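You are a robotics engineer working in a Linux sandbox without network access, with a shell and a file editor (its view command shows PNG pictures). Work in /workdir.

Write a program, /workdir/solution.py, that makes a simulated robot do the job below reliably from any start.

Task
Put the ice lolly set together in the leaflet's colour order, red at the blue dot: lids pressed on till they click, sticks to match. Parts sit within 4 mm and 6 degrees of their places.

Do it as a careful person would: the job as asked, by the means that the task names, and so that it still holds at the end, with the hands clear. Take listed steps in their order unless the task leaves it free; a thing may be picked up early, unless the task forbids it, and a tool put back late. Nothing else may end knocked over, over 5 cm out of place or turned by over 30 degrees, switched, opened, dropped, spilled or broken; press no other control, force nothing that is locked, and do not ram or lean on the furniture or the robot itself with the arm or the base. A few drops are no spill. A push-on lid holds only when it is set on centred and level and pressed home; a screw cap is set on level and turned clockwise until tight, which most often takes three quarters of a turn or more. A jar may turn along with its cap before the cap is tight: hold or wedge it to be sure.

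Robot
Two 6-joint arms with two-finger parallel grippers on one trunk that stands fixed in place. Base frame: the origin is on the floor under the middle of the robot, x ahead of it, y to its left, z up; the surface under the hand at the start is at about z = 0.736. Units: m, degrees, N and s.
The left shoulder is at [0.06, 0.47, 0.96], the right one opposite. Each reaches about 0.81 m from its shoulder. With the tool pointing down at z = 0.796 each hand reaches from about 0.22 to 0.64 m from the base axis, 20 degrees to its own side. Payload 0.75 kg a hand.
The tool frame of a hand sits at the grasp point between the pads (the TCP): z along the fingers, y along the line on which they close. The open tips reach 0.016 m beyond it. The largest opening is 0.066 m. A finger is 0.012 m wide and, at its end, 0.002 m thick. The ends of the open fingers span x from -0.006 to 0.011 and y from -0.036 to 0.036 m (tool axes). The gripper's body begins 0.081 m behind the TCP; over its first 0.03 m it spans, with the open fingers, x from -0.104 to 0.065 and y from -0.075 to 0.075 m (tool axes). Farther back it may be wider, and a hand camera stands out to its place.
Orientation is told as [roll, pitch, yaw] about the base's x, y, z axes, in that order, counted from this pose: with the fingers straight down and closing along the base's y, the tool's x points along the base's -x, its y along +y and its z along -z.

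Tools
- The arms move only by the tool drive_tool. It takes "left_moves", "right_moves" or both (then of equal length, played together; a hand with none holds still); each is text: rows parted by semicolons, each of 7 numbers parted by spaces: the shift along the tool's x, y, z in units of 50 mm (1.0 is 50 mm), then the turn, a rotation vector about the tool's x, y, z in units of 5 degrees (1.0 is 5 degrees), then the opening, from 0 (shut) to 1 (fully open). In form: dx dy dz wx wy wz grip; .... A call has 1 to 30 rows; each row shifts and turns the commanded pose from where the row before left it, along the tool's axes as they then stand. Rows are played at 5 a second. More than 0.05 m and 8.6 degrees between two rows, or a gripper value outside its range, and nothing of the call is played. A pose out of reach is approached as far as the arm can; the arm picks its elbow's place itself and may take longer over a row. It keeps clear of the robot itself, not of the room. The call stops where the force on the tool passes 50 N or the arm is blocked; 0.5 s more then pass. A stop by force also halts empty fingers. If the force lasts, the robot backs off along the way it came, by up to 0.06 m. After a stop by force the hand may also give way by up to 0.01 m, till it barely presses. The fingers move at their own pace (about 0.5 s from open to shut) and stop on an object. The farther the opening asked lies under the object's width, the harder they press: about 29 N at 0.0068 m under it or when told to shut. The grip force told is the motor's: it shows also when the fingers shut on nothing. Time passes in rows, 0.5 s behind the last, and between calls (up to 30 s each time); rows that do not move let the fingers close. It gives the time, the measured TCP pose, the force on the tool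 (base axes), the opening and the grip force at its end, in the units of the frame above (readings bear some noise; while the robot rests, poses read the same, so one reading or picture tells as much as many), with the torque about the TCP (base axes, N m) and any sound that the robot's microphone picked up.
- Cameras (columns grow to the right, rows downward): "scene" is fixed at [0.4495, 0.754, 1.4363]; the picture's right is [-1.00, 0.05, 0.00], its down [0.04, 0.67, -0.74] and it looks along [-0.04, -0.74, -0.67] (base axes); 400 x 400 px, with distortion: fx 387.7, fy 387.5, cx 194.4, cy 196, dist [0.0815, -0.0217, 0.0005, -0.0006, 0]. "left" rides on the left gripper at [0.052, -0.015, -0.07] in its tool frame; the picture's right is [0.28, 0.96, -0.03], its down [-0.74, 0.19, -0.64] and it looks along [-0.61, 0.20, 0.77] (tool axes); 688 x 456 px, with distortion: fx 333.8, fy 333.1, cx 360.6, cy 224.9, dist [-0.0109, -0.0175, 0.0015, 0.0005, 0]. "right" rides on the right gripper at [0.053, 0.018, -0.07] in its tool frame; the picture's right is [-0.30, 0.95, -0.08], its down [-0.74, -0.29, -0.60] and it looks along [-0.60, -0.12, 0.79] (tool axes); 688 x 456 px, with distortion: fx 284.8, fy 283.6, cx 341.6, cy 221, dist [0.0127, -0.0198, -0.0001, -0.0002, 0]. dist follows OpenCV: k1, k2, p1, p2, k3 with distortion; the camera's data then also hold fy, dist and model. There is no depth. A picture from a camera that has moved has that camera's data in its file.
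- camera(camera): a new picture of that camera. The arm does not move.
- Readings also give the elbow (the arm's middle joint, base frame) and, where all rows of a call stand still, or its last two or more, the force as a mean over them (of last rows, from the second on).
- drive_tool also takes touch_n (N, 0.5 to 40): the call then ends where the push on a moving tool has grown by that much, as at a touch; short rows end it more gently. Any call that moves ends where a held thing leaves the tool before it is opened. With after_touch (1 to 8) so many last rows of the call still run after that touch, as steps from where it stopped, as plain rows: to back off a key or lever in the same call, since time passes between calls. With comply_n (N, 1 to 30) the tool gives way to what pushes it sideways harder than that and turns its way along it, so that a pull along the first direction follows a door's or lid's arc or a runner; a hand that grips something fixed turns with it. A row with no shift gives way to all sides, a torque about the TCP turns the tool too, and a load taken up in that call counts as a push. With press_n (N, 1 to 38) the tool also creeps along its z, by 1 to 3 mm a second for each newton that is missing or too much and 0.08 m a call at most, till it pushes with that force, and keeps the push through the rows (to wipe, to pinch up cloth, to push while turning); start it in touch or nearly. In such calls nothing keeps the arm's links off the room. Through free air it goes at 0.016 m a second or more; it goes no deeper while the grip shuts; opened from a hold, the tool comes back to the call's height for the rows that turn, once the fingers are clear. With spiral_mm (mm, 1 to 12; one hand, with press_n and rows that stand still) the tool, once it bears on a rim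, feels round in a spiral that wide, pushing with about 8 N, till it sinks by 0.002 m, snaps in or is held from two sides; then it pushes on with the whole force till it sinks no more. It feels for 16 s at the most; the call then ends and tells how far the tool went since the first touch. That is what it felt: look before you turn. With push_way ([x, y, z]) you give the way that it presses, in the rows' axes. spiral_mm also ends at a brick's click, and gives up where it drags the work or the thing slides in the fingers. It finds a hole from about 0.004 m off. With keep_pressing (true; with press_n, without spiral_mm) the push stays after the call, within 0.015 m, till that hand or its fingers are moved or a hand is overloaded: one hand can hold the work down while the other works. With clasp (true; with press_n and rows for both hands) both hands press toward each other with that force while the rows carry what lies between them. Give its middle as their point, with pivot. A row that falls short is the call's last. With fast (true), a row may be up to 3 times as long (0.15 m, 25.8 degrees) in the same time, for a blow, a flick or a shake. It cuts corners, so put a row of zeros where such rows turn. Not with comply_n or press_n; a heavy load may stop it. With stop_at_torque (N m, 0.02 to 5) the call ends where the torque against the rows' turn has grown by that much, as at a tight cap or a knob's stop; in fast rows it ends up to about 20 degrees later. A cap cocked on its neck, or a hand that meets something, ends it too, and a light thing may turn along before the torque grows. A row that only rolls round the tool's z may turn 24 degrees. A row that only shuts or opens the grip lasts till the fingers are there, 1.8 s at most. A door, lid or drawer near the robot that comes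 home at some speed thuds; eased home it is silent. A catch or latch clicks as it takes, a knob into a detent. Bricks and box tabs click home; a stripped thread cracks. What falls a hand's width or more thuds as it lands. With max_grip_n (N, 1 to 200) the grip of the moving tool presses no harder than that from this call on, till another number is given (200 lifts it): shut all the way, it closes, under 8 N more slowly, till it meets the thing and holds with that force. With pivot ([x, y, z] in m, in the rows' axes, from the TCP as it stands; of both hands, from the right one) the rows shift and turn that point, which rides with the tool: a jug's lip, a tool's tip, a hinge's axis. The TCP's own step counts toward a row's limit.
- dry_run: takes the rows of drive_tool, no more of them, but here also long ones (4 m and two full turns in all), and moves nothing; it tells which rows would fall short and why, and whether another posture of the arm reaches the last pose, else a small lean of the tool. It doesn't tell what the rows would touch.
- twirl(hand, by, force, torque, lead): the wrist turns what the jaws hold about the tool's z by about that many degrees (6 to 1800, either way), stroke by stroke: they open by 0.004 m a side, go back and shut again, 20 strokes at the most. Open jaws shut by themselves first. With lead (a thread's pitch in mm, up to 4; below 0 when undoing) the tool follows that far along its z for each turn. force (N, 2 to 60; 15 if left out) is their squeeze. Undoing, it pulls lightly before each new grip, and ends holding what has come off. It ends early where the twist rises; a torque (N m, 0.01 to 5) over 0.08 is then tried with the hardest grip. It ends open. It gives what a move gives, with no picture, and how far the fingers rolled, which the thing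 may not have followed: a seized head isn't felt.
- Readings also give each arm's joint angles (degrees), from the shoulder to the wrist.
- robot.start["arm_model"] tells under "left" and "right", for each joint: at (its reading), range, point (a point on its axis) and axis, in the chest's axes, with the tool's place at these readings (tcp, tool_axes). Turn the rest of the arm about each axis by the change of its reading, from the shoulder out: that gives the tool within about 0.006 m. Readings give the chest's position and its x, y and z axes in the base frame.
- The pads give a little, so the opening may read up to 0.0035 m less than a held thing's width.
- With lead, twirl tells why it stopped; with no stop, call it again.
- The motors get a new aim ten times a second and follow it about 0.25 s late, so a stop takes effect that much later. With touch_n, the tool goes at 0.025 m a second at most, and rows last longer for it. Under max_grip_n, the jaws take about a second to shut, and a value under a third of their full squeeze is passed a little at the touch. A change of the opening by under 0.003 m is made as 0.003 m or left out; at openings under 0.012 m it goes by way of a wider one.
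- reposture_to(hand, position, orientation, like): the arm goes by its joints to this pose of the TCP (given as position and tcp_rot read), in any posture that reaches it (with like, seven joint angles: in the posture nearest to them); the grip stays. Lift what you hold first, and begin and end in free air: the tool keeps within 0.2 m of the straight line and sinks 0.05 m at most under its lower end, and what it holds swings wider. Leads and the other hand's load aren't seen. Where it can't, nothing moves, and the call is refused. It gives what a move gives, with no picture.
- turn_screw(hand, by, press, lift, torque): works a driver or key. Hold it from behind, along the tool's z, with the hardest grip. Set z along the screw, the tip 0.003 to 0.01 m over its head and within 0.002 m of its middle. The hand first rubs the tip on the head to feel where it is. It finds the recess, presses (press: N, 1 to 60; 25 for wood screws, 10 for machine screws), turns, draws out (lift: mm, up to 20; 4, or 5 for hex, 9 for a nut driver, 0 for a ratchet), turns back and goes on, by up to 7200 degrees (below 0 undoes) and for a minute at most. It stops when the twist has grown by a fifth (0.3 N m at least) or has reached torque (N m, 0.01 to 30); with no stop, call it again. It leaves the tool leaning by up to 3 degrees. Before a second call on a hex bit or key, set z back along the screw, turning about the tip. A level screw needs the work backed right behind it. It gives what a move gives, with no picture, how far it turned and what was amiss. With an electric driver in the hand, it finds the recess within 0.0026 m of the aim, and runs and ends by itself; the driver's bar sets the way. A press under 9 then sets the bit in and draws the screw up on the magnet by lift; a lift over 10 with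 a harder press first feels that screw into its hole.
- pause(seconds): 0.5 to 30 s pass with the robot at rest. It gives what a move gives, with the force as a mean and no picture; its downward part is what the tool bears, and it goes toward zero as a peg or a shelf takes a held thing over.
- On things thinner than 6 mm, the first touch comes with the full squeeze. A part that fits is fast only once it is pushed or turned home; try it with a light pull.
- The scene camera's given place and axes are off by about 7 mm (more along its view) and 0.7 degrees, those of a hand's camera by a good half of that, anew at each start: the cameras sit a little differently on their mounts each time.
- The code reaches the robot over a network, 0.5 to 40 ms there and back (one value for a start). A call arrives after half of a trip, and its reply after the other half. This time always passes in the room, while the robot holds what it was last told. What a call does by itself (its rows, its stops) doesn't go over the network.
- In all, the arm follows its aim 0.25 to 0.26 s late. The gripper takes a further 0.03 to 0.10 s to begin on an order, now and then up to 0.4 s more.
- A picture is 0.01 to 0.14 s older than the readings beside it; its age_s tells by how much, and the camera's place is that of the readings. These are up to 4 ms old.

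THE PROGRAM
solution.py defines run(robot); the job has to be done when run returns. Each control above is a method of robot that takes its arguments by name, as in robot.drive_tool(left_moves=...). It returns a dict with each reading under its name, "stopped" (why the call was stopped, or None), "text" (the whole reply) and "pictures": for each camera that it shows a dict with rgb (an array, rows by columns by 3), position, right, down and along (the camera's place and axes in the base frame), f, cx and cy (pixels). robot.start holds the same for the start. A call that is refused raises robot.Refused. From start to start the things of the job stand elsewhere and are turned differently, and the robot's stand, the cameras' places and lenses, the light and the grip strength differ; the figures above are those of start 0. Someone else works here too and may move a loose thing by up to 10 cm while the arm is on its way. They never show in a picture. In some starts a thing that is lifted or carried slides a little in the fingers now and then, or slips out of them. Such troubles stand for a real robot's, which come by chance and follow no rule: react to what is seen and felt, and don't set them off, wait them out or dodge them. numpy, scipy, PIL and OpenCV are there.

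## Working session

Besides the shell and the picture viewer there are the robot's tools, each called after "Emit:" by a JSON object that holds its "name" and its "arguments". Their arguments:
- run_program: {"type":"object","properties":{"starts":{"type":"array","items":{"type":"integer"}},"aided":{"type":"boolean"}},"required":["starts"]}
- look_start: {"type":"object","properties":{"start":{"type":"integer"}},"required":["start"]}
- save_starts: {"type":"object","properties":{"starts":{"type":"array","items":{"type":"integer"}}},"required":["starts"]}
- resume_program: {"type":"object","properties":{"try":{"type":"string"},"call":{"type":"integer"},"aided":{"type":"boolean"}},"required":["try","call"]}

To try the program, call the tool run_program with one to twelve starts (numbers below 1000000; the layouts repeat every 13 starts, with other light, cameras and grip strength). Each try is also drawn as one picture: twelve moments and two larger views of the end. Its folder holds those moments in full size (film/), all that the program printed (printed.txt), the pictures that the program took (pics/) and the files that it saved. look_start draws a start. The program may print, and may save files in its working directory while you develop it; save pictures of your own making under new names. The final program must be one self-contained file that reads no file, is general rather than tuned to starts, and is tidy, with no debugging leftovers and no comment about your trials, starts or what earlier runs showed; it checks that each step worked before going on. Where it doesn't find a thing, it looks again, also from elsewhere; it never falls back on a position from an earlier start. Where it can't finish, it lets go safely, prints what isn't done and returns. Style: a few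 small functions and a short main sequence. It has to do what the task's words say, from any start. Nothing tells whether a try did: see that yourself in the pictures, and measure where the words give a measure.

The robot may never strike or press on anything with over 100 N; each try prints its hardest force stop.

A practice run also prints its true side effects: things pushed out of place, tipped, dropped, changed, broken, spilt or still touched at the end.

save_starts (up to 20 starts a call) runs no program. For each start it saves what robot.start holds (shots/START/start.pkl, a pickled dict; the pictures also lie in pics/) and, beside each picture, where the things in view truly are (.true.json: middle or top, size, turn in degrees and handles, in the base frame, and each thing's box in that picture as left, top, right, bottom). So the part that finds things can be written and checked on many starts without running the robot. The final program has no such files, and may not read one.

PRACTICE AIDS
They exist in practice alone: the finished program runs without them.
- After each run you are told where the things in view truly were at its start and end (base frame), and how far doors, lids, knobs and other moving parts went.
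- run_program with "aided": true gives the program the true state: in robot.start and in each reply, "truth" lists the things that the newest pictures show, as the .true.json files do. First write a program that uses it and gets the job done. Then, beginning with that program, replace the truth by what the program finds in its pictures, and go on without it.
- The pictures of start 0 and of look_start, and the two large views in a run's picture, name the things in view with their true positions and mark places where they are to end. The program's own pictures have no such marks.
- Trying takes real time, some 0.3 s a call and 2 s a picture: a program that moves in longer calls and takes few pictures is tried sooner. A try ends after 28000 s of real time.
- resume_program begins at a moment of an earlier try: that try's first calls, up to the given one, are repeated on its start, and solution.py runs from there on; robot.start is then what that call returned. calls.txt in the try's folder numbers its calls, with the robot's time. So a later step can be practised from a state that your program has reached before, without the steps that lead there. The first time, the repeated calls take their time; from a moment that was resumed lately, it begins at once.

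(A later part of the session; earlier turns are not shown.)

```bash
cd /workdir && cat src/p3_arm.py src/p4_scene.py
```

```text
# ---------------------------------------------------------------- arms

UPPER_ARM, FOREARM_LENGTH, HAND_LENGTH, FULL_OPENING = (0.05955, 0, 0.3), 0.3, 0.1997, 0.066
LOWEST = np.array([-100, -70, 27, -168, 14, -168]) * DEG
HIGHEST = np.array([100, 67.5, 150, 168, 118, 168]) * DEG
MARGIN = np.array([5, 2.2, 6, 4, 6, 4]) * DEG
PARKED = np.array([0, -5, 90, 0, 90, 0]) * DEG
FRICTION = np.array([0.08, 0.8, 0.45, 0.12, 0.25, 0.2]) * DEG
STIFFNESS = np.array([120, 265, 265, 35, 140, 35])
PLAY = np.array([0.12, 0.15, 0.15, 0.15, 0.25, 0.15]) * DEG
TOUCH = 18


class Trouble(Exception):
    """A step did not work."""


class Belief:
    """A Kalman filter over small errors. Each owner reads its own slot of x."""

    def __init__(self):
        self.x, self.covariance = np.zeros(0), np.zeros((0, 0))

    def add(self, deviations):
        grow = (0, len(deviations))
        slot = slice(len(self.x), len(self.x) + grow[1])
        self.x, self.covariance = np.pad(self.x, grow), np.pad(self.covariance, grow)
        self.loosen(slot, deviations)
        return slot

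    def state(self):
        return self.x.copy(), self.covariance.copy()

    def restore(self, state):
        self.x, self.covariance = (array.copy() for array in state)

    def loosen(self, slot, deviations):
        self.covariance[slot, slot] += np.diag(np.square(deviations))

    def forget(self, slot, deviations, keep=0.0):
        self.x[slot] *= keep
        self.covariance[slot] *= keep
        self.covariance[:, slot] *= keep
        self.loosen(slot, np.multiply(deviations, math.sqrt(1 - keep ** 2)))

    def slopes(self, function, slots):
        """How the pose that the function gives changes with each error in the slots."""
        back, slopes = inv(function()), np.zeros((6, len(self.x)))
        for k in {k for slot in slots for k in range(slot.start, slot.stop)}:
            self.x[k] += 1e-6
            change = back @ function()
            self.x[k] -= 1e-6
            slopes[:, k] = np.r_[change[:3, 3], change[2, 1], change[0, 2], change[1, 0]] / 1e-6
        return slopes

    def update(self, slopes, covariance, fit):
        gain = self.covariance @ slopes.T @ inv(covariance)
        self.x += gain @ fit.move
        self.covariance -= gain @ (covariance - inv(fit.information)) @ gain.T
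        self.covariance = (self.covariance + self.covariance.T) / 2


class Arm:
    """One arm. Joint angles are true ones, except `read` (from the motors) and `aim` (sent to them)."""

    def __init__(self, scene, side):
        self.scene, self.side, self.belief, self.other = scene, side, scene.belief, None
        self.shoulder = np.array([0.06, 0.47 if side == 'left' else -0.47, 0.96])
        self.offsets = self.belief.add(np.array([1.2, 0.7, 0.7, 2.5, 1.2, 3]) * DEG)
        self.play = self.belief.add(PLAY)
        self.mount_error = self.belief.add(spread(2.5, 2.5, 2.5, 0.45, 0.45, 0.45))
        self.slots = [self.offsets, self.play, self.mount_error, scene.slot]
        self.reply, self.first_picture = scene.robot.start, scene.robot.start['pictures'][side]
        self.nominal_mount = inv(self.reading()) @ camera_pose(self.first_picture)
        self.aim = self.read = self.solve(self.reading(), np.inf)
        self.opening, self.sag = FULL_OPENING, np.zeros(6)

    def elbow(self, q):
        return shift(*self.shoulder) @ turn(z=q[0]) @ turn(y=q[1]) @ shift(*UPPER_ARM) @ turn(y=q[2])

    def tool(self, q=None):
        q = self.joints() if q is None else q
        return self.elbow(q) @ shift(z=FOREARM_LENGTH) @ turn(z=q[3]) @ turn(y=q[4]) @ turn(z=q[5]) @ shift(z=HAND_LENGTH)

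    def solve(self, pose, slack=0.0):
        """Joint angles for a tool pose; None if they pass the limits by more than so many margins."""
        x, y, z = pose[:3, 3] - HAND_LENGTH * pose[:3, 2] - self.shoulder
        upper, span = math.hypot(*UPPER_ARM), math.hypot(x, y, z)
        if slack < np.inf and not 0.1 < span < upper + FOREARM_LENGTH:
            return None
        near, far = (math.acos(min(1, (a * a + span * span - b * b) / (2 * a * span)))
                     for a, b in ((upper, FOREARM_LENGTH), (FOREARM_LENGTH, upper)))
        waist, pitch = math.atan2(y, x), math.atan2(math.hypot(x, y), z)
        shoulder = pitch - near - math.atan2(UPPER_ARM[0], UPPER_ARM[2])
        wrist = turn(y=-pitch - far) @ turn(z=-waist) @ pose
        q = np.array([waist, shoulder, pitch + far - shoulder, math.atan2(wrist[1, 2], wrist[0, 2]),
                      math.atan2(math.hypot(*wrist[2, :2]), wrist[2, 2]), math.atan2(wrist[2, 1], -wrist[2, 0])])
        read = q - self.belief.x[self.offsets]
        return q if (np.maximum(LOWEST - read, read - HIGHEST) < slack * MARGIN).all() else None

    def reach(self, pose):
        if (q := self.solve(pose, 1)) is None:
            raise Trouble(f'the {self.side} arm cannot reach there')
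        return q

    def slopes(self, point):
        """How a point of the tool frame moves with each joint."""
        q = self.joints()
        return np.array([carry(self.tool(q + step) - self.tool(q), point) for step in np.eye(6) * 1e-6]).T / 1e-6

    def get(self, name):
        return self.reply[f'{self.side}_{name}']

    def reading(self):
        roll, pitch, yaw = np.array(self.get('tcp_rot')) * DEG
        return shift(*self.get('position')) @ turn(z=yaw) @ turn(y=pitch) @ turn(x=roll) @ turn(y=math.pi)

    def note(self, read):
        """Take new readings. The play in the joints changes as they move."""
        travel = abs(read - self.read).max()
        self.belief.forget(self.play, PLAY, math.exp(-travel / (20 * DEG) - min(travel / (3 * DEG), 0.05)))
        self.read = read

    @contextlib.contextmanager
    def as_at(self, read):
        """Think of the arm as it stood when an earlier picture was taken."""
        now = self.read
        self.note(read)
        yield
        self.note(now)

    def joints(self):
        return self.read + self.belief.x[self.offsets] + self.belief.x[self.play]

    def mount(self):
        return self.nominal_mount @ twist(self.belief.x[self.mount_error])

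    def camera(self):
        return self.tool() @ self.mount()

    def pose(self):
        """The frame of what the hand holds."""
        return self.tool() @ self.scene.scaling()

    def hand(self, opening=None):
        return hand_shape(round((opening or self.get('width')) / MM), round(self.nominal_mount[1, 3] / MM))

    def load(self):
        return next((part for part in self.scene.parts if part.parent is self), None)

    def bodies(self, q=None, opening=None, load=True):
        q = self.joints() if q is None else q
        tool, part = self.tool(q), load and self.load()
        held = [(part.shape, tool @ self.scene.scaling() @ part.local())] if part else []
        return [(self.hand(opening), tool), (FOREARM, self.elbow(q))] + held

    def send(self, aims):
        """Play one row for each aim. Tells whether that went without a stop or a click."""
        for first in range(0, len(aims), 30):
            poses = [self.tool(q) for q in [self.aim, *aims[first:first + 30]]]
            steps = [untwist(inv(a) @ b) / spread(50, 50, 50, 5, 5, 5) for a, b in zip(poses, poses[1:])]
            rows = ';'.join(' '.join(f'{v:.5f}' for v in (*step, self.opening / FULL_OPENING)) for step in steps)
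            reply = self.scene.robot.drive_tool(**{f'{self.side}_moves': rows})
            for arm in (self, self.other):
                arm.reply = reply
                arm.note(arm.solve(arm.reading(), np.inf))
            self.aim = aims[first:first + 30][-1].copy()
            if reply['stopped'] or 'out of reach' in reply['text'] or abs(self.aim - self.read).max() > 12 * DEG:
                self.aim = self.read
            if re.search('heard:.*(snap|click)', reply['text']):
                self.scene.clicks += 1
                return False
            if self.aim is self.read:
                return False
        return True

    def follow(self, path, learn=True):
        """Go through joint angles, each moving joint aimed ahead by its friction and its sag."""
        bias, start = self.joints() - self.read, self.read
        at, aim, aims = start, self.aim, []
        for q in path:
            moving = abs(q - bias - at) > 0.1 * FRICTION + 0.01 * DEG
            aim = np.where(moving, q - bias + self.sag + np.sign(q - bias - at) * FRICTION, aim)
            at = np.where(moving, q - bias, at)
            aims += self.between(aims[-1] if aims else self.aim, aim, 0.04)
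        done = self.send(aims)
        if done and learn and norm(self.get('force')) < TOUCH:
            self.sag = np.clip(self.sag + 0.5 * (at != start) * (at - self.read), -3 * DEG, 3 * DEG)
        return done

    def relax(self, lean=0):
        """Aim each joint at where it stands, so that friction holds it; with lean, just short of moving that way."""
        self.send(self.between(self.aim, self.read + self.sag + np.multiply(lean, FRICTION), 0.04))

    def between(self, start, end, step=0.028):
        """Joint angles from start (left out) to end, at most a step apart at the tool."""
        poses = [self.tool(q) for q in np.linspace(start, end, 5)]
        moves = np.array([untwist(inv(a) @ b) for a, b in zip(poses, poses[1:])])
        length = 4 * max(norm(moves[:, :3], axis=1).max(), 0.3 * norm(moves[:, 3:], axis=1).max())
        return list(np.linspace(start, end, 2 + int(length / step))[1:])

    def grip(self, opening):
        self.opening = min(opening, FULL_OPENING)
        self.send([self.aim] * 3)


# ---------------------------------------------------------------- the scene

PICTURE_ERROR = spread(0.03, 0.03, 0.03, 0.02, 0.02, 0.02)
DIMLY_SEEN, SEEN, PLAINLY_SEEN = 0.48, 0.6, 0.68
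CREPT, NUDGED, SLIPPED = spread(0.2, 0.2, 0.2, 0.2, 0.2, 0.2), spread(5, 5, 4, 6, 6, 6), spread(5, 0.5, 5, 2, 7, 2)


class Part:
    """A thing whose pose is parent @ joint @ error @ offset. Without a parent its place is unknown."""

    def __init__(self, scene, kind, colour):
        self.scene, self.kind, self.colour, self.shape, self.belief = scene, kind, colour, SHAPES[kind], scene.belief
        self.slot = self.belief.add(np.zeros(6))
        self.parent, self.joint, self.offset, self.play = None, np.eye(4), np.eye(4), np.zeros(6)
        self.goal, self.last_seen, self.traces, self.tries, self.clicked, self.done = None, None, [], 0, False, False

    def __str__(self):
        return f'{self.colour} {self.kind}'

    def attach(self, parent, joint, offset, play):
        self.parent, self.joint, self.offset, self.play = parent, joint, offset, play
        self.belief.forget(self.slot, play)

    def doubt(self, nudged):
        """Allow for a creep or a nudge since the last look. A seated part stays within its play."""
        if isinstance(self.parent, Part):
            self.belief.forget(self.slot, self.play, 0 if nudged else 0.98)
        elif nudged:
            self.belief.loosen(self.slot, SLIPPED if isinstance(self.parent, Arm) else np.minimum(NUDGED, 4 * self.play))
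        else:
            self.belief.loosen(self.slot, np.minimum(CREPT, 0.2 * self.play))

    def lose(self):
        """Give up the part's place. Till it is found again, the arms keep clear of where it stood with all in it."""
        self.traces = [part.body() for part in self.scene.parts if self in part.chain() and self.root() is self.scene]
        self.last_seen, self.parent, self.done = self.pose(), None, False

    def local(self):
        return self.joint @ twist(self.belief.x[self.slot]) @ self.offset

    def pose(self):
        return self.parent.pose() @ self.local()

    def body(self):
        return self.shape, self.pose()

    def centre(self):
        return carry(self.pose(), self.shape.centre)

    @property
    def slots(self):
        return [self.slot] + self.parent.slots

    def chain(self):
        """The parts that this one sits in, from the lowest up, and itself."""
        return (self.parent.chain() if isinstance(self.parent, Part) else []) + [self]

    def root(self):
        return self.chain()[0].parent

    def lid(self):
        return next((lid for lid in self.scene.lids.values() if lid.parent is self), None)


class Scene:
    """The table, as the parent of all that stands on it, with the things and the arms."""

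    def __init__(self, robot):
        self.robot, self.belief = robot, Belief()
        self.slot = self.belief.add([0.05, 0.01])
        self.slots = [self.slot]
        self.arms = left, right = Arm(self, 'left'), Arm(self, 'right')
        left.other, right.other = right, left
        self.stand, self.holder = Part(self, 'stand', 'white'), Part(self, 'holder', 'wood')
        self.moulds = [Part(self, 'mould', 'white') for _ in WINDOWS]
        self.lids, self.sticks = ({colour: Part(self, kind, colour) for colour in COLOURS} for kind in ('lid', 'stick'))
        self.parts = [self.stand, self.holder, *self.moulds, *self.lids.values(), *self.sticks.values()]
        self.leaflet, self.order = (Shape([(ring(400, 1000, 0), ring(200, 1000, 300, at=(100, 0)))], step=20), shift(0.81, 0, 0.74)), []
        self.unseen, self.clicks = [], 0

    def scale(self):
        return math.exp(self.belief.x[self.slot][0])

    def scaling(self):
        return np.diag([self.scale()] * 3 + [1])

    def pose(self):
        return shift(z=0.738 + self.belief.x[self.slot][1]) @ self.scaling()

    def placed(self):
        return [part for part in self.parts if part.root()]

    def obstacles(self, ignored=None):
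        """All that the arms must keep clear of, apart from each other; the table comes first."""
        parts = [part for part in self.parts if ignored not in part.chain()]
        things = [part.body() for part in parts if part.root() is self]
        traces = [body for part in parts if not part.parent for body in part.traces]
        return [(TABLE, self.pose()), (TRUNK, np.eye(4)), self.leaflet] + self.unseen + things + traces

    def snap(self, arm):
        return View(self.robot.camera(camera=arm.side)['pictures'][arm.side], arm)

    def around(self, view, part):
        """The bodies near a part in a view's frame: those of its own colour, and the others."""
        back = inv(view.pose)
        alike, others = [], [(view.hand, inv(view.arm.mount()))]
        others += [(shape, back @ pose) for shape, pose in view.other_arm]
        for other in self.placed():
            if other is not part:
                (alike if other.colour == part.colour else others).append((other.shape, back @ other.pose()))
        (alike if part.colour == 'white' else others).append((self.leaflet[0], back @ self.leaflet[1]))
        return alike, others

    def measure(self, view, part, least=SEEN):
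        """Fit a part in a view and learn from a good fit. Returns the share of its edges found; nan if it is out of sight."""
        with view.arm.as_at(view.read):
            view.pose = view.arm.camera()
            slopes = self.belief.slopes(lambda: unscaled(inv(view.arm.camera()) @ part.pose()), part.slots + view.arm.slots)
            covariance = slopes @ self.belief.covariance @ slopes.T + np.diag(PICTURE_ERROR ** 2)
            fit = match(view, part, inv(view.pose) @ part.pose(), covariance, self.around(view, part))
            FITS.append((view, part, fit, fit and fit.move @ np.linalg.solve(covariance, fit.move))) #dbg
            if fit is None:
                return np.nan
            quality = fit.quality * (fit.move @ np.linalg.solve(covariance, fit.move) < 40)
            if quality >= least:
                self.belief.update(slopes, covariance, fit)
                view.pose = view.arm.camera()
            return quality

    def track(self, views, part):
        """Follow a part in new views, in which it has either stayed or been nudged.

        Returns the greatest share of its edges that a view shows; nan if it is out of sight.
        """
        before, shares, states = self.belief.state(), [], []
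        for nudged, bonus in ((False, 0.07), (True, 0)):
            self.belief.restore(before)
            part.doubt(nudged)
            shares.append([self.measure(view, part, SEEN - bonus) + bonus for view in views])
            states.append(self.belief.state())
        greatest = np.fmax.reduce(shares, 1, initial=np.nan)
        best = np.argmax(np.nan_to_num(shares, nan=0.5).sum(1) * (greatest >= SEEN))
        if best: log('  nudged', part) #dbg
        self.belief.restore(states[best])
        return greatest[best]

    def look(self, arms, *parts):
        """Take a picture with each arm and follow the parts, what they sit in and their lids."""
        views = [self.snap(arm) for arm in arms]
        seen = {link: self.track(views, link) for part in parts for link in (part.lid() or part).chain()}
        report(self) #dbg
        return seen
```

```bash
cd /workdir && cat src/p5_paths.py src/p6_find.py
```

```text
# ---------------------------------------------------------------- paths and viewpoints

HOVER = 0.0015


def strain(q):
    """How awkward a posture is."""
    return (np.maximum(0, np.maximum(LOWEST - q, q - HIGHEST) / (15 * DEG) + 1) ** 2).sum() + 0.1 * (q[3] ** 2 + 0.3 * q[5] ** 2)


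def raised(arm, q):
    """A posture and others that lie ever higher over it."""
    lifts = np.array([(-10, 0), (-14, 12), (-25, 0), (-32, 20), (-50, 20), (-60, 40)]) * DEG
    straight = [arm.solve(shift(z=height) @ arm.tool(q)) for height in (0.04, 0.08)]
    swung = [np.clip(q + np.r_[0, lift, 0, 0, 0], np.minimum(q, LOWEST), np.maximum(q, HIGHEST)) for lift in lifts]
    return [tuple(via) for via in (q, *straight, *swung) if via is not None]


def route(arm, goal, margin=0.03):
    """A free path to the goal, with the hand raised on the way as far as needed; None if there is none."""
    obstacles, start = arm.scene.obstacles() + arm.other.bodies(), arm.joints()
    ends = [(arm.tool(q)[:3, 3], clearance(arm.bodies(q), obstacles, margin)) for q in (start, goal)]

    def clear(q):
        needed = min(margin, *(gap - 0.002 + 5 * margin * norm(arm.tool(q)[:3, 3] - place) for place, gap in ends))
        return clearance(arm.bodies(q), obstacles, margin) >= needed and arm.tool(q)[0, 3] > 0.15

    @functools.lru_cache
    def free(a, b):
        return all(clear(q) for q in arm.between(a, b, margin))

    up, down = raised(arm, start), raised(arm, goal)
    ceiling = [(TABLE, shift(z=0.13) @ arm.scene.pose())] * int(norm((ends[0][0] - ends[1][0])[:2]) > 0.05)
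    up_cost, down_cost = ([k + 10 * (clearance(arm.bodies(q), ceiling, 0) < 0) for k, q in enumerate(vias)] for vias in (up, down))
    pairs = sorted(np.ndindex(len(up), len(down)), key=lambda pair: up_cost[pair[0]] + down_cost[pair[1]])
    for middle, (i, j) in itertools.product(([], [tuple(PARKED)]), pairs):
        stops = [up[0], up[i], *middle, down[j], down[0]]
        legs = [leg for leg in zip(stops, stops[1:]) if leg[0] != leg[1]]
        if all(free(*leg) for leg in sorted(legs, key=lambda leg: norm(np.subtract(*leg)))):
            return [q for leg in legs for q in arm.between(*leg)]
    return None


def travel(arm, goal):
    """Go to the goal through free air; the other arm makes room if it has to and holds nothing."""
    if goal is None:
        raise Trouble(f'the {arm.side} arm cannot reach there')
    if abs(goal - arm.joints()).max() < 2 * DEG:
        return
    path = clearance(arm.bodies(goal), arm.other.bodies(), 0.03) > 0.025 and route(arm, goal)
    if not path and not arm.other.load():
        arm.other.follow(route(arm.other, PARKED) or [])
    if not path and clearance(arm.bodies(goal), arm.other.bodies(), 0.03) > 0.015:
        path = route(arm, goal) or route(arm, goal, 0.018) or route(arm, goal, 0.008)
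    if not (path and arm.follow(path)):
        raise Trouble(f'the {arm.side} arm has no free way')


def nudge(arm, step, learn=True):
    """Turn the joints by a little."""
    if len(arm.between(arm.joints(), arm.joints() + step)) > 2 or not arm.follow([arm.joints() + step], learn):
        raise Trouble(f'the {arm.side} arm is not where it should be')


def glide(arm, pose, step=0.005, learn=True):
    """Move the tool to a pose in a straight line."""
    start = arm.tool()
    move = untwist(inv(start) @ pose)
    shares = np.linspace(0, 1, 2 + int(norm(move[:3]) / step))[1:]
    if not arm.follow([arm.reach(start @ twist(share * move)) for share in shares], learn):
        raise Trouble(f'the {arm.side} arm was stopped')


def back_off(arm):
    """Draw the hand back along its fingers, as far as the arm allows."""
    poses = [arm.tool() @ shift(z=-length) for length in (0.045, 0.037, 0.03, 0.02)]
    glide(arm, next((pose for pose in poses if arm.solve(pose, 1) is not None), poses[-1]), 0.008)


def settle(arm, pose, point, tolerance, leeway=0.0015):
    """Nudge the sticky joints till a point (tool frame) is near where the pose puts it; leeway is for its height."""
    for attempt in range(12):
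        q, slopes, error = arm.joints(), arm.slopes(point), carry(pose, point) - carry(arm.tool(), point)
        step, patience = arm.reach(pose) - q, 1 + attempt / 8
        step[3:] *= abs(step[3:]) > 0.8 * DEG * patience
        log('   settle', error / MM, step / DEG) #dbg
        if not step[3:].any() and norm(error / (tolerance, tolerance, leeway)) < patience:
            return
        step[:3] = np.linalg.solve(slopes[:, :3], error - slopes[:, 3:] @ step[3:])
        step[:3] *= abs(step[:3]) * norm(slopes[:, :3], axis=0) > tolerance / 2
        nudge(arm, step)


def trim(arm, point, target, tolerance):
    """Sink a point (tool frame) to just over a target, from where the shoulder alone will bring it there.

    Only the light joints steer. Tells whether the point was there already.
    """
    for attempt in range(30):
        slopes, error = arm.slopes(point), target - carry(arm.tool(), point)
        aside = np.eye(3) - np.outer(slopes[:, 1] / slopes[2, 1], (0, 0, 1))
        joints = max(([0, 1, 3], [0, 1, 4]), key=lambda joints: abs(np.linalg.det(slopes[:, joints])))
        step, miss = np.zeros(6), norm(aside @ error)
        log('   trim', error / MM, '%.2f' % (miss / MM)) #dbg
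        if error[2] > -0.2 * MM or (miss < tolerance * (1 + attempt / 20) and error[2] > -2 * HOVER):
            return attempt == 0 or error[2] > -0.2 * MM
        step[joints] = np.linalg.solve(slopes[:, joints], error)
        sink = (step[1] + HOVER / slopes[2, 1]) * 0.6 * (error[2] < -2 * HOVER)
        step *= norm(aside @ slopes, axis=0) * abs(step) > 0.6 * tolerance
        step[1] = max(sink, 0)
        nudge(arm, step)
    return False


def viewpoint(arm, points, distance, cost, elevations, avoid):
    """The cheapest posture from which the hand camera sees the points; None if there is none."""
    centre, back, options = points.mean(0), turn(x=-20 * DEG) @ inv(arm.mount()), []
    for azimuth, elevation, far in itertools.product(range(0, 360, 20), elevations, (distance, 1.3 * distance)):
        eye = shift(*centre) @ turn(z=azimuth * DEG) @ turn(y=(90 + elevation) * DEG) @ shift(z=-far)
        for roll in range(0, 360, 30):
            q = arm.solve(eye @ turn(z=roll * DEG) @ back)
            if q is not None and q[4] > 25 * DEG:
                options.append((strain(q) + 2 * far / distance + cost(q, eye), q, eye[:3, 3]))
    obstacles, best, best_cost = arm.scene.obstacles() + avoid, None, np.inf
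    for value, q, eye in sorted(options, key=lambda option: option[0]):
        if value > best_cost:
            break
        if clearance(arm.bodies(q, FULL_OPENING), obstacles, 0.03) >= 0.03 and arm.tool(q)[0, 3] > 0.2:
            bodies = [(shape, shift(*-eye) @ pose) for shape, pose in obstacles if shape is not TABLE]
            value += 8 * (first_hit(bodies, points - eye) < 0.97).mean()
            if value < best_cost:
                best, best_cost = q, value
    return best


def next_view(arm, places, views):
    """A posture, unlike the earlier ones, that shows the places which have been seen least."""
    lens, mount = View(arm.first_picture, arm), arm.mount()
    earlier = np.array([view.read for view in views if view.arm is arm] or [PARKED])
    need = 0.45 ** sum((view.sight(places) for view in views), np.zeros(len(places)))
    nearby = norm(places[:, None] - places, axis=2) < 0.11

    def cost(q, eye):
        novelty = min(2.2, norm((q - earlier) * (2, 1, 1, 1.3, 1, 0.8), axis=1).min())
        return -1.5 * novelty - 8 * lens.sight(places, arm.tool(q) @ mount) @ need / need.sum()

    target = places[np.argmax(nearby @ need * RNG.uniform(0.7, 1, len(places)))]
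    return viewpoint(arm, target[None], 0.3, cost, (55, 70, 85), arm.other.bodies(PARKED))


def survey(arm, places, count, earlier):
    """So many new views of these places, taken from above all that may stand there unseen."""
    views, arm.scene.unseen = [], [(TABLE, shift(z=0.87))]
    for _ in range(count):
        with contextlib.suppress(Trouble):
            travel(arm.other, PARKED)
            travel(arm, next_view(arm, places, earlier + views))
            if arm.opening:
                arm.grip(0)
            views.append(arm.scene.snap(arm))
    arm.scene.unseen = []
    return views


# ---------------------------------------------------------------- finding things

CELL = 0.0025
GRID = np.moveaxis(np.mgrid[0.17:0.85:CELL, -0.56:0.65:CELL], 0, -1)
ON_SIDE, ON_END, UPSIDE_DOWN = turn(x=90 * DEG), turn(y=90 * DEG), turn(x=math.pi)
RESTS = {'stand': [np.eye(4)], 'holder': [np.eye(4)], 'stick': [ON_SIDE, np.eye(4), ON_END],
         'mould': [np.eye(4), ON_SIDE, ON_END, UPSIDE_DOWN], 'lid': [np.eye(4), UPSIDE_DOWN, ON_SIDE, ON_END]}
SEAT_PLAY = {'mould': spread(0.7, 0.7, 1.5, 2, 2, 1.5), 'lid': spread(0.5, 0.5, 2, 2, 2, 1.5),
             'stick': spread(1, 1, 1.5, 2, 2, 4)}


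def resting(shape, rotation):
    """The shape so turned, with its middle over the origin and its lowest point on the ground."""
    corners = carry(rotation, shape.corners)
    return shift(*-carry(rotation, shape.centre)[:2], -corners[:, 2].min()) @ rotation


def colour_map(views, colour, height):
    """For each cell of the table: the share of views that show the colour at that height over it."""
    points = np.dstack([GRID, np.full(GRID.shape[:2], height)])
    ayes, votes = sum(view.votes(colour, points) for view in views)
    return ayes / (votes + 0.5)


def peaks(image, count):
    """The highest local maxima of a map."""
    found = np.argwhere((image > 0.06) & (image >= cv2.dilate(image, np.ones((15, 15)))))
    return sorted(map(tuple, found), key=lambda cell: -image[cell])[:count]


def top_face(scene, shape, rest):
    """The height of a resting shape, and a filter that answers to its top as seen from above."""
    top, span = carry(rest, shape.corners)[:, 2].max(), int(shape.radius / CELL) + 10
    cells = np.moveaxis(np.mgrid[-span:span + 1, -span:span + 1], 0, -1) * CELL
    rays = np.c_[cells.reshape(-1, 2), np.full((2 * span + 1) ** 2, -10)]
    face = (shape.cast(shift(z=-10) @ scene.scaling() @ shift(z=-top) @ rest, rays)[0] < 1.0008).reshape(cells.shape[:2])
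    face = face if shape is SHAPES['mould'] else binary_fill_holes(face)
    near, far = (cv2.dilate(np.uint8(face), np.ones((size, size))) for size in (3, 13))
    around = (far - near) * (1 + 4 * binary_fill_holes(face))
    return top, np.float32(face / face.sum() - around / around.sum())


def spots(scene, part, rest, views):
    """Places and yaws at which the part's top stands out in its colour, the likeliest first."""
    top, face = top_face(scene, part.shape, rest)
    share = colour_map(views, part.colour, carry(scene.pose(), np.array([0, 0, top - 0.001]))[2])
    taken = np.zeros(share.shape, np.uint8)
    for shape, pose in [scene.leaflet] + [other.body() for other in scene.placed() if other.colour == part.colour]:
        cells = np.int32((carry(pose, shape.corners)[:, :2] - GRID[0, 0]) / CELL)
        cv2.fillConvexPoly(taken, cv2.convexHull(cells[:, ::-1]), 1)
    yaws, middle = np.arange(0, 180, 15), (len(face) // 2,) * 2
    scores = np.array([cv2.filter2D(share, -1, cv2.warpAffine(face, cv2.getRotationMatrix2D(middle, int(yaw), 1), face.shape))
                       for yaw in yaws])
    best = scores.max(0) * (1 - taken)
    return [(GRID[i, j] / scene.scale(), yaw * DEG) for i, j in peaks(best, 6) for yaw in yaws[np.argsort(-scores[:, i, j])[:3]]]


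def hunch(scene, part, views):
    """The place that looks most like a part which has not been found."""
    found = spots(scene, part, resting(part.shape, RESTS[part.kind][0]), views)
    return scene.pose() @ shift(*found[0][0]) if found else None


def guesses(scene, part, views):
    """Ways to attach a part that are worth a trial."""
    if part.goal and part.goal.parent.root() is scene:
        yield *part.goal[:3], 2 * SEAT_PLAY[part.kind]
    if part.kind == 'stick' and scene.holder.parent:
        for y, x in itertools.product((0, -16, 16), SLOTS):
            yield scene.holder, shift(x * MM, y * MM, 8 * MM), np.eye(4), SEAT_PLAY['stick'] * (3 if y else 1)
    doubt = max(5, 0.1 * part.shape.radius / MM)
    if part.traces and part in (scene.stand, scene.holder):
        yield scene, inv(scene.pose()) @ part.last_seen, np.eye(4), spread(doubt, doubt, 0.2, 0.1, 0.1, 7)
    for rotation in RESTS[part.kind]:
        rest, lying = resting(part.shape, rotation), abs(rotation[2, 2]) < 0.5
        tilt = 2 if lying else 0.1
        for (spot, yaw), flip in itertools.product(spots(scene, part, rest, views), (0, math.pi)[:1 + lying]):
            yield scene, shift(*spot), turn(z=yaw + flip) @ rest, spread(doubt, doubt, 0.2 + tilt / 2, tilt, tilt, 7)


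def clearest(scene, part, views):
    """The views that show most of the part, the best first."""
    points, scores = carry(part.pose(), part.shape.points[::len(part.shape.points) // 40]), []
    for view in views:
        rays = carry(inv(view.pose), points)
        sight = ((view.sight(points) > 0.1) & (first_hit(sum(scene.around(view, part), []), rays) > 0.97)).mean()
        scores.append((sight > 0.35) * sight ** 3 * view.focal[0] / norm(rays.mean(0)))
    return [views[k] for k in np.argsort(scores)[::-1] if scores[k]]


def has_room(scene, part):
    """Whether nothing else is known to be where the part is taken to be."""
    twins = [other for other in scene.placed() if other.kind == part.kind and norm(other.centre() - part.centre()) < 0.015]
    others = [scene.leaflet] + [other.body() for other in scene.placed() if part not in other.chain()]
    return len(twins) == 1 and (part.parent is not scene or clearance([part.body()], others, 0) > -0.007)


def agreement(scene, part, views):
    """The share of its edges that the clearest views show of a part where it is attached; zero if they disagree."""
    ayes, noes = [], []
    for view in clearest(scene, part, views)[:5]:
        least = SEEN if ayes else PLAINLY_SEEN
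        share = scene.measure(view, part, least) if len(noes) < 2 else np.nan
        ayes += [share] * int(share >= least)
        noes += [share] * int(share < SEEN)
    return np.mean(ayes + noes) if len(noes) < 2 and len(ayes) >= 2 + len(noes) and has_room(scene, part) else 0


def dot_places(scene, size=3):
    """Circles round the two places on the stand where its dot may be."""
    return np.array([carry(scene.stand.pose(), ring(size, size, 4.5, size / 2, (130 * end, 31 * end))) for end in (-1, 1)])


def orient(scene, views):
    """Turn the stand's frame so that the blue dot lies at its -x end. Tells whether the dot is clear."""
    dot, around = (np.array([view.votes('blue', dot_places(scene, size))[0].mean(1) for view in views]) for size in (4, 24))
    seen = np.maximum(dot - 3 * around, 0).sum(0)
    log(' dot', seen) #dbg
    scene.stand.offset = scene.stand.offset @ turn(z=math.pi * seen.argmax())
    return seen.max() > 0.5 + 3 * seen.min()


def find(scene, part, views):
    """Search the views for a part, and attach it in the way that fits them best. Tells whether it was found."""
    before, found, part.parent = scene.belief.state(), None, None
    best = 0.74 if part.colour in COLOURS and part.tries < 5 else 0
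    for guess in guesses(scene, part, views):
        part.attach(*guess)
        if (share := agreement(scene, part, views)) > best + 0.02:
            best, found = share, (guess, scene.belief.state())
        scene.belief.restore(before)
        part.parent = None
        if best > 0.82:
            break
    if found:
        part.attach(*found[0])
        scene.belief.restore(found[1])
        if part.traces and part in (scene.stand, scene.holder) and part.pose()[:, 0] @ part.last_seen[:, 0] < 0:
            part.offset = part.offset @ turn(z=math.pi)
    DEV['share'] = best #dbg
    return bool(found)


def calibrate(scene, views):
    """Find the stand and, from all views of it, the errors of the arms. Tells whether most views agree."""
    doubts = scene.belief.covariance.copy()
    if not find(scene, scene.stand, views):
        return False
    for again in (False, True):
        if again:
            scene.belief.covariance = doubts
            scene.belief.loosen(scene.stand.slot, spread(20, 20, 0.1, 0.1, 0.1, 5))
        votes = [(view.arm, scene.measure(view, scene.stand, 0.7) >= 0.7) for view in clearest(scene, scene.stand, views)]
    for view in views:
        with view.arm.as_at(view.read):
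            view.pose = view.arm.camera()
    return all(votes.count((arm, True)) >= max(3, 2 * votes.count((arm, False))) for arm in scene.arms)


def read_leaflet(scene, views):
    """Find the row of four colours in the leaflet's view from above: it gives their order and the board's place."""
    height, rows = 0.054, []
    maps = [cv2.GaussianBlur(colour_map(views, colour, scene.pose()[2, 3] + height), (0, 0), 2) for colour in COLOURS]
    for cells in itertools.product(*(peaks(share * (GRID[..., 0] > 0.58), 8) for share in maps)):
        order = sorted(range(4), key=lambda k: -cells[k][1])
        steps = np.diff([GRID[cells[k]] for k in order], axis=0)
        if abs(steps - steps.mean(0)).max() < 0.008 and 0.024 < norm(steps.mean(0)) < 0.034:
            rows.append((min(share[cell] for share, cell in zip(maps, cells)), order, cells))
    if not rows or max(rows)[0] < 0.25 or 0 not in (max(rows)[1][0], max(rows)[1][-1]):
        return False
    _, order, cells = max(rows)
    step, middle = np.polyfit(np.arange(4) - 1.5, [GRID[cells[k]] for k in order], 1)
    width = 14.4 * norm(step) / MM
    board = Shape([(ring(width, 200, 0, at=(0, 100)), ring(width, 10, 280, at=(0, 167)))], step=15)
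    foot = shift(-4.55 * norm(step), -height / math.tan(60 * DEG))
    scene.leaflet = board, shift(*middle, scene.pose()[2, 3]) @ turn(z=math.atan2(step[1], step[0])) @ foot
    scene.order = [COLOURS[k] for k in (order if order[0] == 0 else order[::-1])]
    return True
```

```bash
cd /workdir && cat src/p7_plan.py src/p8_handle.py
```

```text
# ---------------------------------------------------------------- grasps

# For each kind: heights at which to hold it and its sizes there (mm), and how well it must be lined up (m).
Kind = namedtuple('Kind', 'holds sizes tolerance')
KINDS = {'mould': Kind((70, 77, 82), (45.4, 25.4), 0.0006), 'lid': Kind((12,), (54, 34), 0.0004),
         'stick': Kind((88, 97), (22.8, 7.5), 0.0003)}
MOULD_WITH_LID = Kind((91,), (54, 34), 0.0006)
# Where a part is to go, and how deep it goes in there (m).
Goal = namedtuple('Goal', 'parent joint offset depth')
# The tool's pose in the part's frame, the width between the pads, the opening to come with, and the share of margins to use up.
Grasp = namedtuple('Grasp', 'cost arm pose width opening slack')
BACK_OFF, LIFT, PAD = shift(z=-0.045), 0.04, shift(z=-0.007)
SKEWS = (-42, -34, -26, -18, -10, 10, 18, 26, 34, 42)


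def kind_of(part):
    return MOULD_WITH_LID if part.lid() else KINDS[part.kind]


def goal_pose(goal):
    return rigid(goal.parent.pose() @ goal.joint @ goal.offset)


def held_grasp(part):
    arm = part.parent
    return Grasp(0, arm, inv(rigid(part.pose())) @ arm.tool(), arm.get('width') + MM, FULL_OPENING, 0.75)


def needed_rise(arm, tool):
    """How far the tool has to rise for the hand to be just clear of the table."""
    return max(0, arm.scene.pose()[2, 3] + 0.002 - carry(tool, arm.hand(0.03).corners)[:, 2].min())


def effort(grasp, tool, lift, opening, obstacles):
    """What it costs to bring the tool to a pose, along its fingers or from above; infinite if it cannot be done."""
    arm, postures, gap = grasp.arm, [], 0.008
    if (rise := needed_rise(arm, tool)) > 0.012:
        return np.inf
    for pose in (tool, shift(z=lift) @ tool, tool @ BACK_OFF):
        postures.append(arm.solve(shift(z=rise) @ pose, grasp.slack))
        if postures[-1] is None or tool[2, 2] > -0.2:
            return np.inf
    for q in (*postures, (postures[0] + postures[1]) / 2, (postures[0] + postures[2]) / 2):
        gap = clearance(arm.bodies(q, opening, load=False), obstacles, gap)
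        if gap < 0.002 * (1 - grasp.slack):
            return np.inf
    return max(map(strain, postures)) + 2 * (1 + tool[2, 2]) + 400 * (0.008 - gap) + 200 * rise


def grasps(scene, part, pose, slack=0.0, skews=(0,)):
    """All ways to take the part at this pose, the cheapest first."""
    kind, obstacles, found = kind_of(part), scene.obstacles(part)[1:], []
    leans = range(-172, 181, 3 if slack else 8)
    for arm, skew, quarter, lean, hold in itertools.product(scene.arms, skews, range(4), leans, kind.holds):
        tool = pose @ shift(z=hold * MM * scene.scale()) @ turn(z=(quarter * 90 + skew) * DEG) @ turn(y=(180 - lean) * DEG) @ PAD
        if tool[2, 2] < -0.3 and abs(tool[2, 1]) < 0.3 and not (skew and quarter % 2):
            across, width = np.roll(kind.sizes, quarter) * MM * scene.scale()
            width = width * math.cos(skew * DEG) + across * abs(math.sin(skew * DEG))
            blind = max(0, 0.05 - norm((inv(pose) @ tool @ arm.nominal_mount)[:2, 3]))
            extra = abs(skew) / 10 + 60 * blind + kind.holds.index(hold) + RNG.uniform(0, max(0, part.tries - 2))
            for opening in (min(width + room, FULL_OPENING) for room in (0.018, 0.01)):
                grasp = Grasp(0, arm, inv(pose) @ shift(z=needed_rise(arm, tool)) @ tool, width, opening, slack)
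                cost = effort(grasp, tool, LIFT, opening, obstacles) + extra + 150 * (width + 0.018 - opening)
                if cost < np.inf:
                    found.append(grasp._replace(cost=cost))
                    break
    return sorted(found, key=lambda grasp: grasp.cost)


def best_way(scene, part, options, goal):
    """The cheapest grasp that also brings the part to the goal, either way round: (cost, grasp, goal)."""
    best, obstacles = (np.inf, None, None), scene.obstacles(part)[1:]
    ends = [(end, goal_pose(end)) for end in (goal, goal._replace(offset=goal.offset @ turn(z=math.pi)))]
    for grasp, (end, pose) in itertools.product(options, ends):
        if grasp.cost < best[0]:
            cost = grasp.cost + effort(grasp, pose @ grasp.pose, goal.depth + 0.015, grasp.width + 0.008, obstacles)
            best = (cost, grasp, end) if cost < best[0] else best
    return best


def stopovers(scene, part):
    """Groups of free places where the part could be set down to be taken anew, the best group first."""
    obstacles, room = scene.obstacles(part)[1:], Shape([block(100, 100, 0, 100, 45)], step=10)
    places = [at for at in itertools.product(np.arange(0.26, 0.56, 0.05), np.arange(-0.3, 0.31, 0.06))
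              if clearance([(room, shift(*at, scene.pose()[2, 3]))], obstacles, 0.01) >= 0.01]
    if part.kind == 'stick' and scene.holder.parent:
        slots = [Goal(scene.holder, shift(x * MM, 0, 8 * MM), np.eye(4), 0.03) for x in SLOTS]
        others = [stick.pose()[:3, 3] for stick in scene.sticks.values() if stick.root() is scene]
        yield [slot for slot in slots if all(norm(goal_pose(slot)[:3, 3] - foot) > 0.03 for foot in others)]
    for rotation in [ON_SIDE] if part.kind == 'stick' else [np.eye(4), ON_SIDE, ON_END]:
        yield [Goal(scene, shift(*np.divide(at, scene.scale())), turn(z=yaw * DEG) @ resting(part.shape, rotation), 0)
               for at in places for yaw in range(0, 180 if rotation[2, 2] > 0.5 else 360, 36)]


def plan_stopover(scene, part, options, onward, group):
    """A way to one of the stopovers from which one of the onward grasps can take the part: (cost, grasp, stopover)."""
    best = np.inf, None, None
    for stop in group:
        later = best_way(scene, part, onward, stop)[0]
        if later < best[0]:
            cost, grasp, stop = best_way(scene, part, options, stop)
            best = (cost + later, grasp, stop) if cost + later < best[0] else best
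    return best


def ways(scene, part):
    """Ever bolder tries to find a way for the part: straight to its goal, then by stopovers."""
    options, onward, pose = {}, {}, rigid(part.pose())
    for slack in (0, 0.3, 0.55):
        options[slack] = grasps(scene, part, pose, slack) if part.root() is scene else [held_grasp(part)]
        if not options[slack] and part.parent is scene:
            options[slack] = grasps(scene, part, pose, slack, SKEWS)
        yield best_way(scene, part, options[slack], part.goal)
        onward[slack] = grasps(scene, part, goal_pose(part.goal), slack)
    for group, slack in itertools.product(stopovers(scene, part), (0, 0.3)):
        if options[slack]:
            yield plan_stopover(scene, part, options[slack], onward[slack], group)


def plan_move(scene, part):
    """A grasp and where to bring the part with it."""
    for _, grasp, end in ways(scene, part):
        if grasp:
            return grasp, end
    part.tries += 2
    if part.parent is scene:
        part.lose()
    raise Trouble(f'there is no way to bring the {part} to its place')


# ---------------------------------------------------------------- handling

HELD_PLAY, TABLE_PLAY, TIPPED = spread(1.5, 0.7, 1.5, 1.2, 2, 1.2), spread(3, 3, 1, 2, 2, 4), spread(0, 0, 1, 4, 4, 0)
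HOME_PLAY = {'mould': spread(0.7, 0.7, 0.3, 1.5, 1.5, 1.5), 'lid': spread(0.4, 0.4, 0.5, 0.6, 0.6, 1), 'stick': SEAT_PLAY['stick']}
SHOULDER, TIPS, SEATED, POCKET = np.eye(6)[1], np.array([0.002, 0, 0.016]), 0.002, 0.004


def look_at(scene, arms, part, least=SEEN):
    if scene.look(arms, part)[part.lid() or part] < least:
        (part.lid() or part).lose()
        raise Trouble(f'the {part} is not where it was')


def misfit(part, goal):
    """The shift and turn of a part against a goal."""
    return untwist(inv(goal_pose(goal)) @ rigid(part.pose()))


def tool_over(part, goal, height):
    """The tool pose that holds the part so high over its goal."""
    up = rigid(goal.parent.pose())[:3, 2]
    return shift(*height * up) @ goal_pose(goal) @ inv(rigid(part.pose())) @ part.parent.tool()


def foot(part):
    """The middle of a held part's lower end in the tool frame."""
    return carry(inv(part.parent.tool()), part.pose()[:3, 3])


def squeezed(part, arm):
    """The part's pose in the hand once the pads have centred and squared it."""
    local = inv(arm.pose()) @ part.pose()
    axis = local[:3, abs(np.array(kind_of(part).sizes) * MM - arm.get('width')).argmin()]
    local = inv(PAD) @ turn(*Rotation.align_vectors([(0, 1, 0)], [axis * np.sign(axis[1])])[0].as_rotvec()) @ PAD @ local
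    return shift(y=-local[1, 3]) @ local


def grasp_pose(scene, part, grasp):
    """The tool pose for a grasp of the part as last seen; it leans a little more or less if the arm needs that."""
    poses = [rigid(part.pose()) @ grasp.pose @ inv(PAD) @ turn(y=lean * DEG) @ PAD for lean in (0, 2, -2, 4, -4, 6, -6)]
    bold, obstacles = grasp._replace(slack=0.7), scene.obstacles(part)[1:]
    return next((pose for pose in poses if effort(bold, pose, LIFT, grasp.opening, obstacles) < np.inf), poses[0])


def pick(scene, part, grasp):
    """Take a part and lift it clear."""
    arm = grasp.arm
    travel(arm, arm.reach(rigid(part.pose()) @ grasp.pose @ BACK_OFF))
    arm.grip(grasp.opening)
    for short, least in ((0.025, SEEN), (0, DIMLY_SEEN)):
        look_at(scene, [arm], part, least)
        pose = grasp_pose(scene, part, grasp)
        settle(arm, pose @ shift(z=(inv(pose) @ arm.tool())[2, 3]), np.zeros(3), 0.002, 0.004)
        glide(arm, pose @ shift(z=-short))
    settle(arm, pose, np.zeros(3), 0.001)
    log(' at grasp', untwist(inv(pose) @ arm.tool()) / UNIT) #dbg
    arm.grip(0)
    log(' width', arm.get('width'), grasp.width) #dbg
    if not 0.4 * grasp.width < arm.get('width') < grasp.width + 0.004:
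        arm.grip(grasp.opening)
        part.lose()
        raise Trouble(f'the fingers missed the {part}')
    up = part.pose()[:3, 2] * (part.goal.depth + 0.02) if part.parent is part.goal.parent else (0, 0, LIFT)
    part.attach(arm, np.eye(4), squeezed(part, arm), HELD_PLAY)
    glide(arm, shift(*up) @ arm.tool(), 0.008, learn=False)
    scene.look([arm], part)
    log(' in hand', untwist(inv(grasp.pose) @ inv(rigid(part.pose())) @ arm.tool()) / UNIT) #dbg


def watch(scene, part, goal):
    """Set the free hand's camera across the line of sight of the working one. Returns the arms that can see."""
    arm, mouth = part.parent, goal_pose(goal) @ shift(z=goal.depth * scene.scale())
    points = carry(mouth, np.vstack([ring(46, 26, 8), ring(20, 10, 20), ring(20, 10, 40)]))
    sight = points.mean(0) - arm.camera()[:3, 3]
    low = tool_over(part, goal, 0)
    avoid = [body for pose in (arm.tool(), low, low @ BACK_OFF) for body in arm.bodies(arm.solve(pose, np.inf), load=False)]
    shunned = np.array([sight / norm(sight), mouth[:3, 0]])
    q = viewpoint(arm.other, points, 0.2, lambda q, eye: (shunned @ eye[:3, 2]) ** 2 @ (4, 2), (20, 32, 45, 58), avoid)
    try:
        travel(arm.other, q)
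    except Trouble:
        return [arm]
    log(' observer at %.2f, cos %.2f' % (norm(arm.other.camera()[:3, 3] - mouth[:3, 3]), unit(sight) @ unit(mouth[:3, 3] - arm.other.camera()[:3, 3]))) #dbg
    return [arm, arm.other]


def height_over(scene, eyes, part, goal):
    """Measure a held part and its seat anew; returns the part's height over the seat's mouth."""
    seen = scene.look(eyes, goal.parent, part)
    if not any(seen[link] >= SEEN for link in goal.parent.chain()):
        goal.parent.chain()[0].lose()
        raise Trouble(f'the {goal.parent} is not to be seen')
    if seen[part.lid() or part] < DIMLY_SEEN:
        raise Trouble(f'the {part} is not to be seen in the fingers')
    log(' misfit', misfit(part, goal) / UNIT - (0, 0, goal.depth * scene.scale() / MM, 0, 0, 0), goal.parent in seen) #dbg
    return misfit(part, goal)[2] - goal.depth * scene.scale()


def sink(arm, point, depth):
    """Lower a point of the tool frame by the shoulder alone."""
    nudge(arm, SHOULDER * depth / -arm.slopes(point)[2, 1], learn=False)


def line_up(scene, eyes, part, goal, aside):
    """Hold the part just over the mouth of its seat, as seen in the newest pictures. Returns how high."""
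    arm, mouth = part.parent, goal.depth * scene.scale()
    height_over(scene, eyes, part, goal)
    settle(arm, tool_over(part, goal, mouth + 0.007), foot(part), 0.002, 0.003)
    arm.relax(0.7 * SHOULDER)
    for _ in range(4):
        height_over(scene, eyes, part, goal)
        if trim(arm, foot(part), carry(goal_pose(goal), np.r_[aside, mouth]), kind_of(part).tolerance):
            break
    log(' pre', misfit(part, goal) / UNIT - (0, 0, mouth / MM, 0, 0, 0)) #dbg
    return misfit(part, goal)[2] - mouth


def enter(scene, eyes, part, goal):
    """Dip the part's lower end into its seat, after a miss again close by. Returns the tool pose that seats it."""
    arm = part.parent
    for attempt in range(8):
        height = line_up(scene, eyes, part, goal, RNG.standard_normal(2) * 0.12 * MM * attempt)
        seated = tool_over(part, goal, 0)
        for depth in (max(0.002, height + 0.004), 0.003):
            sink(arm, foot(part), depth)
            height = height_over(scene, eyes, part, goal)
            log(' PECK', attempt, '%.1f' % (height / MM)) #dbg
            if height < -0.0025:
                return seated
            if height > -0.0008:
                break
        sink(arm, foot(part), height - 0.008)
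    raise Trouble(f'the {part} does not go in')


def slide_in(scene, eyes, part, goal):
    """Bring a mould or stick down to the bottom of its seat. A mould that lands beside its pocket is dipped into it."""
    arm = part.parent
    glide(arm, shift(z=0.005) @ enter(scene, eyes, part, goal), 0.008, learn=False)
    sink(arm, foot(part), max(0, misfit(part, goal)[2] + MM * (part.kind == 'mould')))
    log(' down', misfit(part, goal) / UNIT) #dbg
    if part.kind == 'mould' and height_over(scene, eyes, part, goal._replace(depth=0)) > SEATED:
        sink(arm, foot(part), -0.007)
        enter(scene, eyes, part, goal._replace(depth=POCKET))


def snap_on(scene, eyes, lid, goal):
    """Set a lid into its mould and press it home. A click on the way means that it is home already."""
    clicks = scene.clicks
    try:
        enter(scene, eyes, lid, goal)
        press(lid.parent, foot(lid))
    except Trouble:
        if scene.clicks == clicks:
            raise


def press(arm, point):
    """Push a point of the tool frame straight down, ever harder till it clicks or slips, and ease off to a light push."""
    rest, give = arm.read + arm.sag, -arm.slopes(point)[2] / STIFFNESS
    for force in range(4, 45, 4):
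        height = arm.reading()[2, 3]
        going = arm.send(arm.between(arm.aim, rest + give * force) + [rest + give * force])
        log(' press', force, arm.get('force'), (arm.aim - arm.read) / DEG, arm.get('position')) #dbg
        if not going or (force > 20 and arm.load() and arm.reading()[2, 3] < height - 0.8 * MM):
            break
    arm.send(arm.between(arm.aim, rest + give * 6))


def let_go(scene, arm):
    """Open the fingers as wide as there is room."""
    obstacles = scene.obstacles()[1:]
    openings = np.minimum(arm.get('width') + np.array([0.009, 0.014, 0.02, 0.028]), FULL_OPENING)
    arm.grip(max(openings, key=lambda opening: opening / 8 + clearance(arm.bodies(None, opening, False), obstacles, 0.005)))


def sits(part, leeway):
    """Whether a part stands straight in its seat, no higher than by the leeway."""
    error = inv(goal_pose(part.goal)) @ rigid(part.pose())
    return part.parent is part.goal.parent and error[2, 3] < leeway and error[2, 2] > math.cos(4 * DEG)


def question(scene, parts):
    """Before a look that is to judge these parts: allow that the moulds among them have tipped."""
    for part in parts:
        if part.parent is scene.stand:
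            scene.belief.loosen(part.slot, TIPPED)


def judge(part):
    """Note whether a part sits as it should. A mould under a loose lid has to wait till that is settled."""
    lid = part.lid()
    if part.goal and part.parent is part.goal.parent and part.root() and (not lid or lid.clicked):
        part.done = part.clicked if part.kind == 'lid' else sits(part, POCKET if lid else SEATED)
        log(' JUDGE', part, untwist(inv(part.joint @ part.offset) @ part.local()) / UNIT, part.done) #dbg
        if part.done:
            part.attach(part.parent, part.joint, part.offset, HOME_PLAY[part.kind])


def check(scene, eyes, part):
    """Look how a part sits that has just been left, and what it sits in."""
    question(scene, part.chain())
    look_at(scene, eyes, part)
    for link in part.chain():
        judge(link)


def place(scene, part, goal):
    """Bring the held part to a goal and let go."""
    arm, eyes, clicks = part.parent, [part.parent], scene.clicks
    travel(arm, arm.reach(tool_over(part, goal, goal.depth * scene.scale() + (0.02 if goal.depth else 0.035))))
    if goal.depth:
        eyes = watch(scene, part, goal)
        (snap_on if part.kind == 'lid' else slide_in)(scene, eyes, part, goal)
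    else:
        settle(arm, tool_over(part, goal, 0.006 + needed_rise(arm, tool_over(part, goal, 0))), np.zeros(3), 0.003)
        sink(arm, np.zeros(3), 0.007)
    let_go(scene, arm)
    part.attach(*goal[:3], SEAT_PLAY[part.kind] if goal.depth else TABLE_PLAY)
    part.done = part.clicked = part.kind == 'lid' and scene.clicks > clicks
    back_off(arm)
    check(scene, eyes, part)


def tamp(scene, lid):
    """Press a lid that lies in its mould home with the fingertips."""
    options, clicks = grasps(scene, lid, rigid(lid.pose())), scene.clicks
    grasp = min(options, key=lambda grasp: grasp.cost + 30 * grasp.pose[2, 2]) if options else plan_move(scene, lid)[0]
    log('TAMP', desc(grasp)) #dbg
    arm, on_tray = grasp.arm, shift(*(0, 0, 0.011) - carry(grasp.pose, TIPS)) @ grasp.pose
    travel(arm, arm.reach(rigid(lid.pose()) @ shift(z=0.03) @ on_tray))
    arm.grip(0.013)
    look_at(scene, [arm], lid, DIMLY_SEEN)
    for height in (0.02, 0.008):
        settle(arm, rigid(lid.pose()) @ shift(z=height) @ on_tray, TIPS, 0.0012)
    with contextlib.suppress(Trouble):
        glide(arm, rigid(lid.pose()) @ on_tray, learn=False)
        press(arm, TIPS)
    lid.done = lid.clicked = scene.clicks > clicks
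    glide(arm, shift(z=0.03) @ arm.tool(), learn=False)
    check(scene, [arm], lid)
    lid.done = lid.clicked = lid.clicked or sits(lid, SEATED / 2)
```

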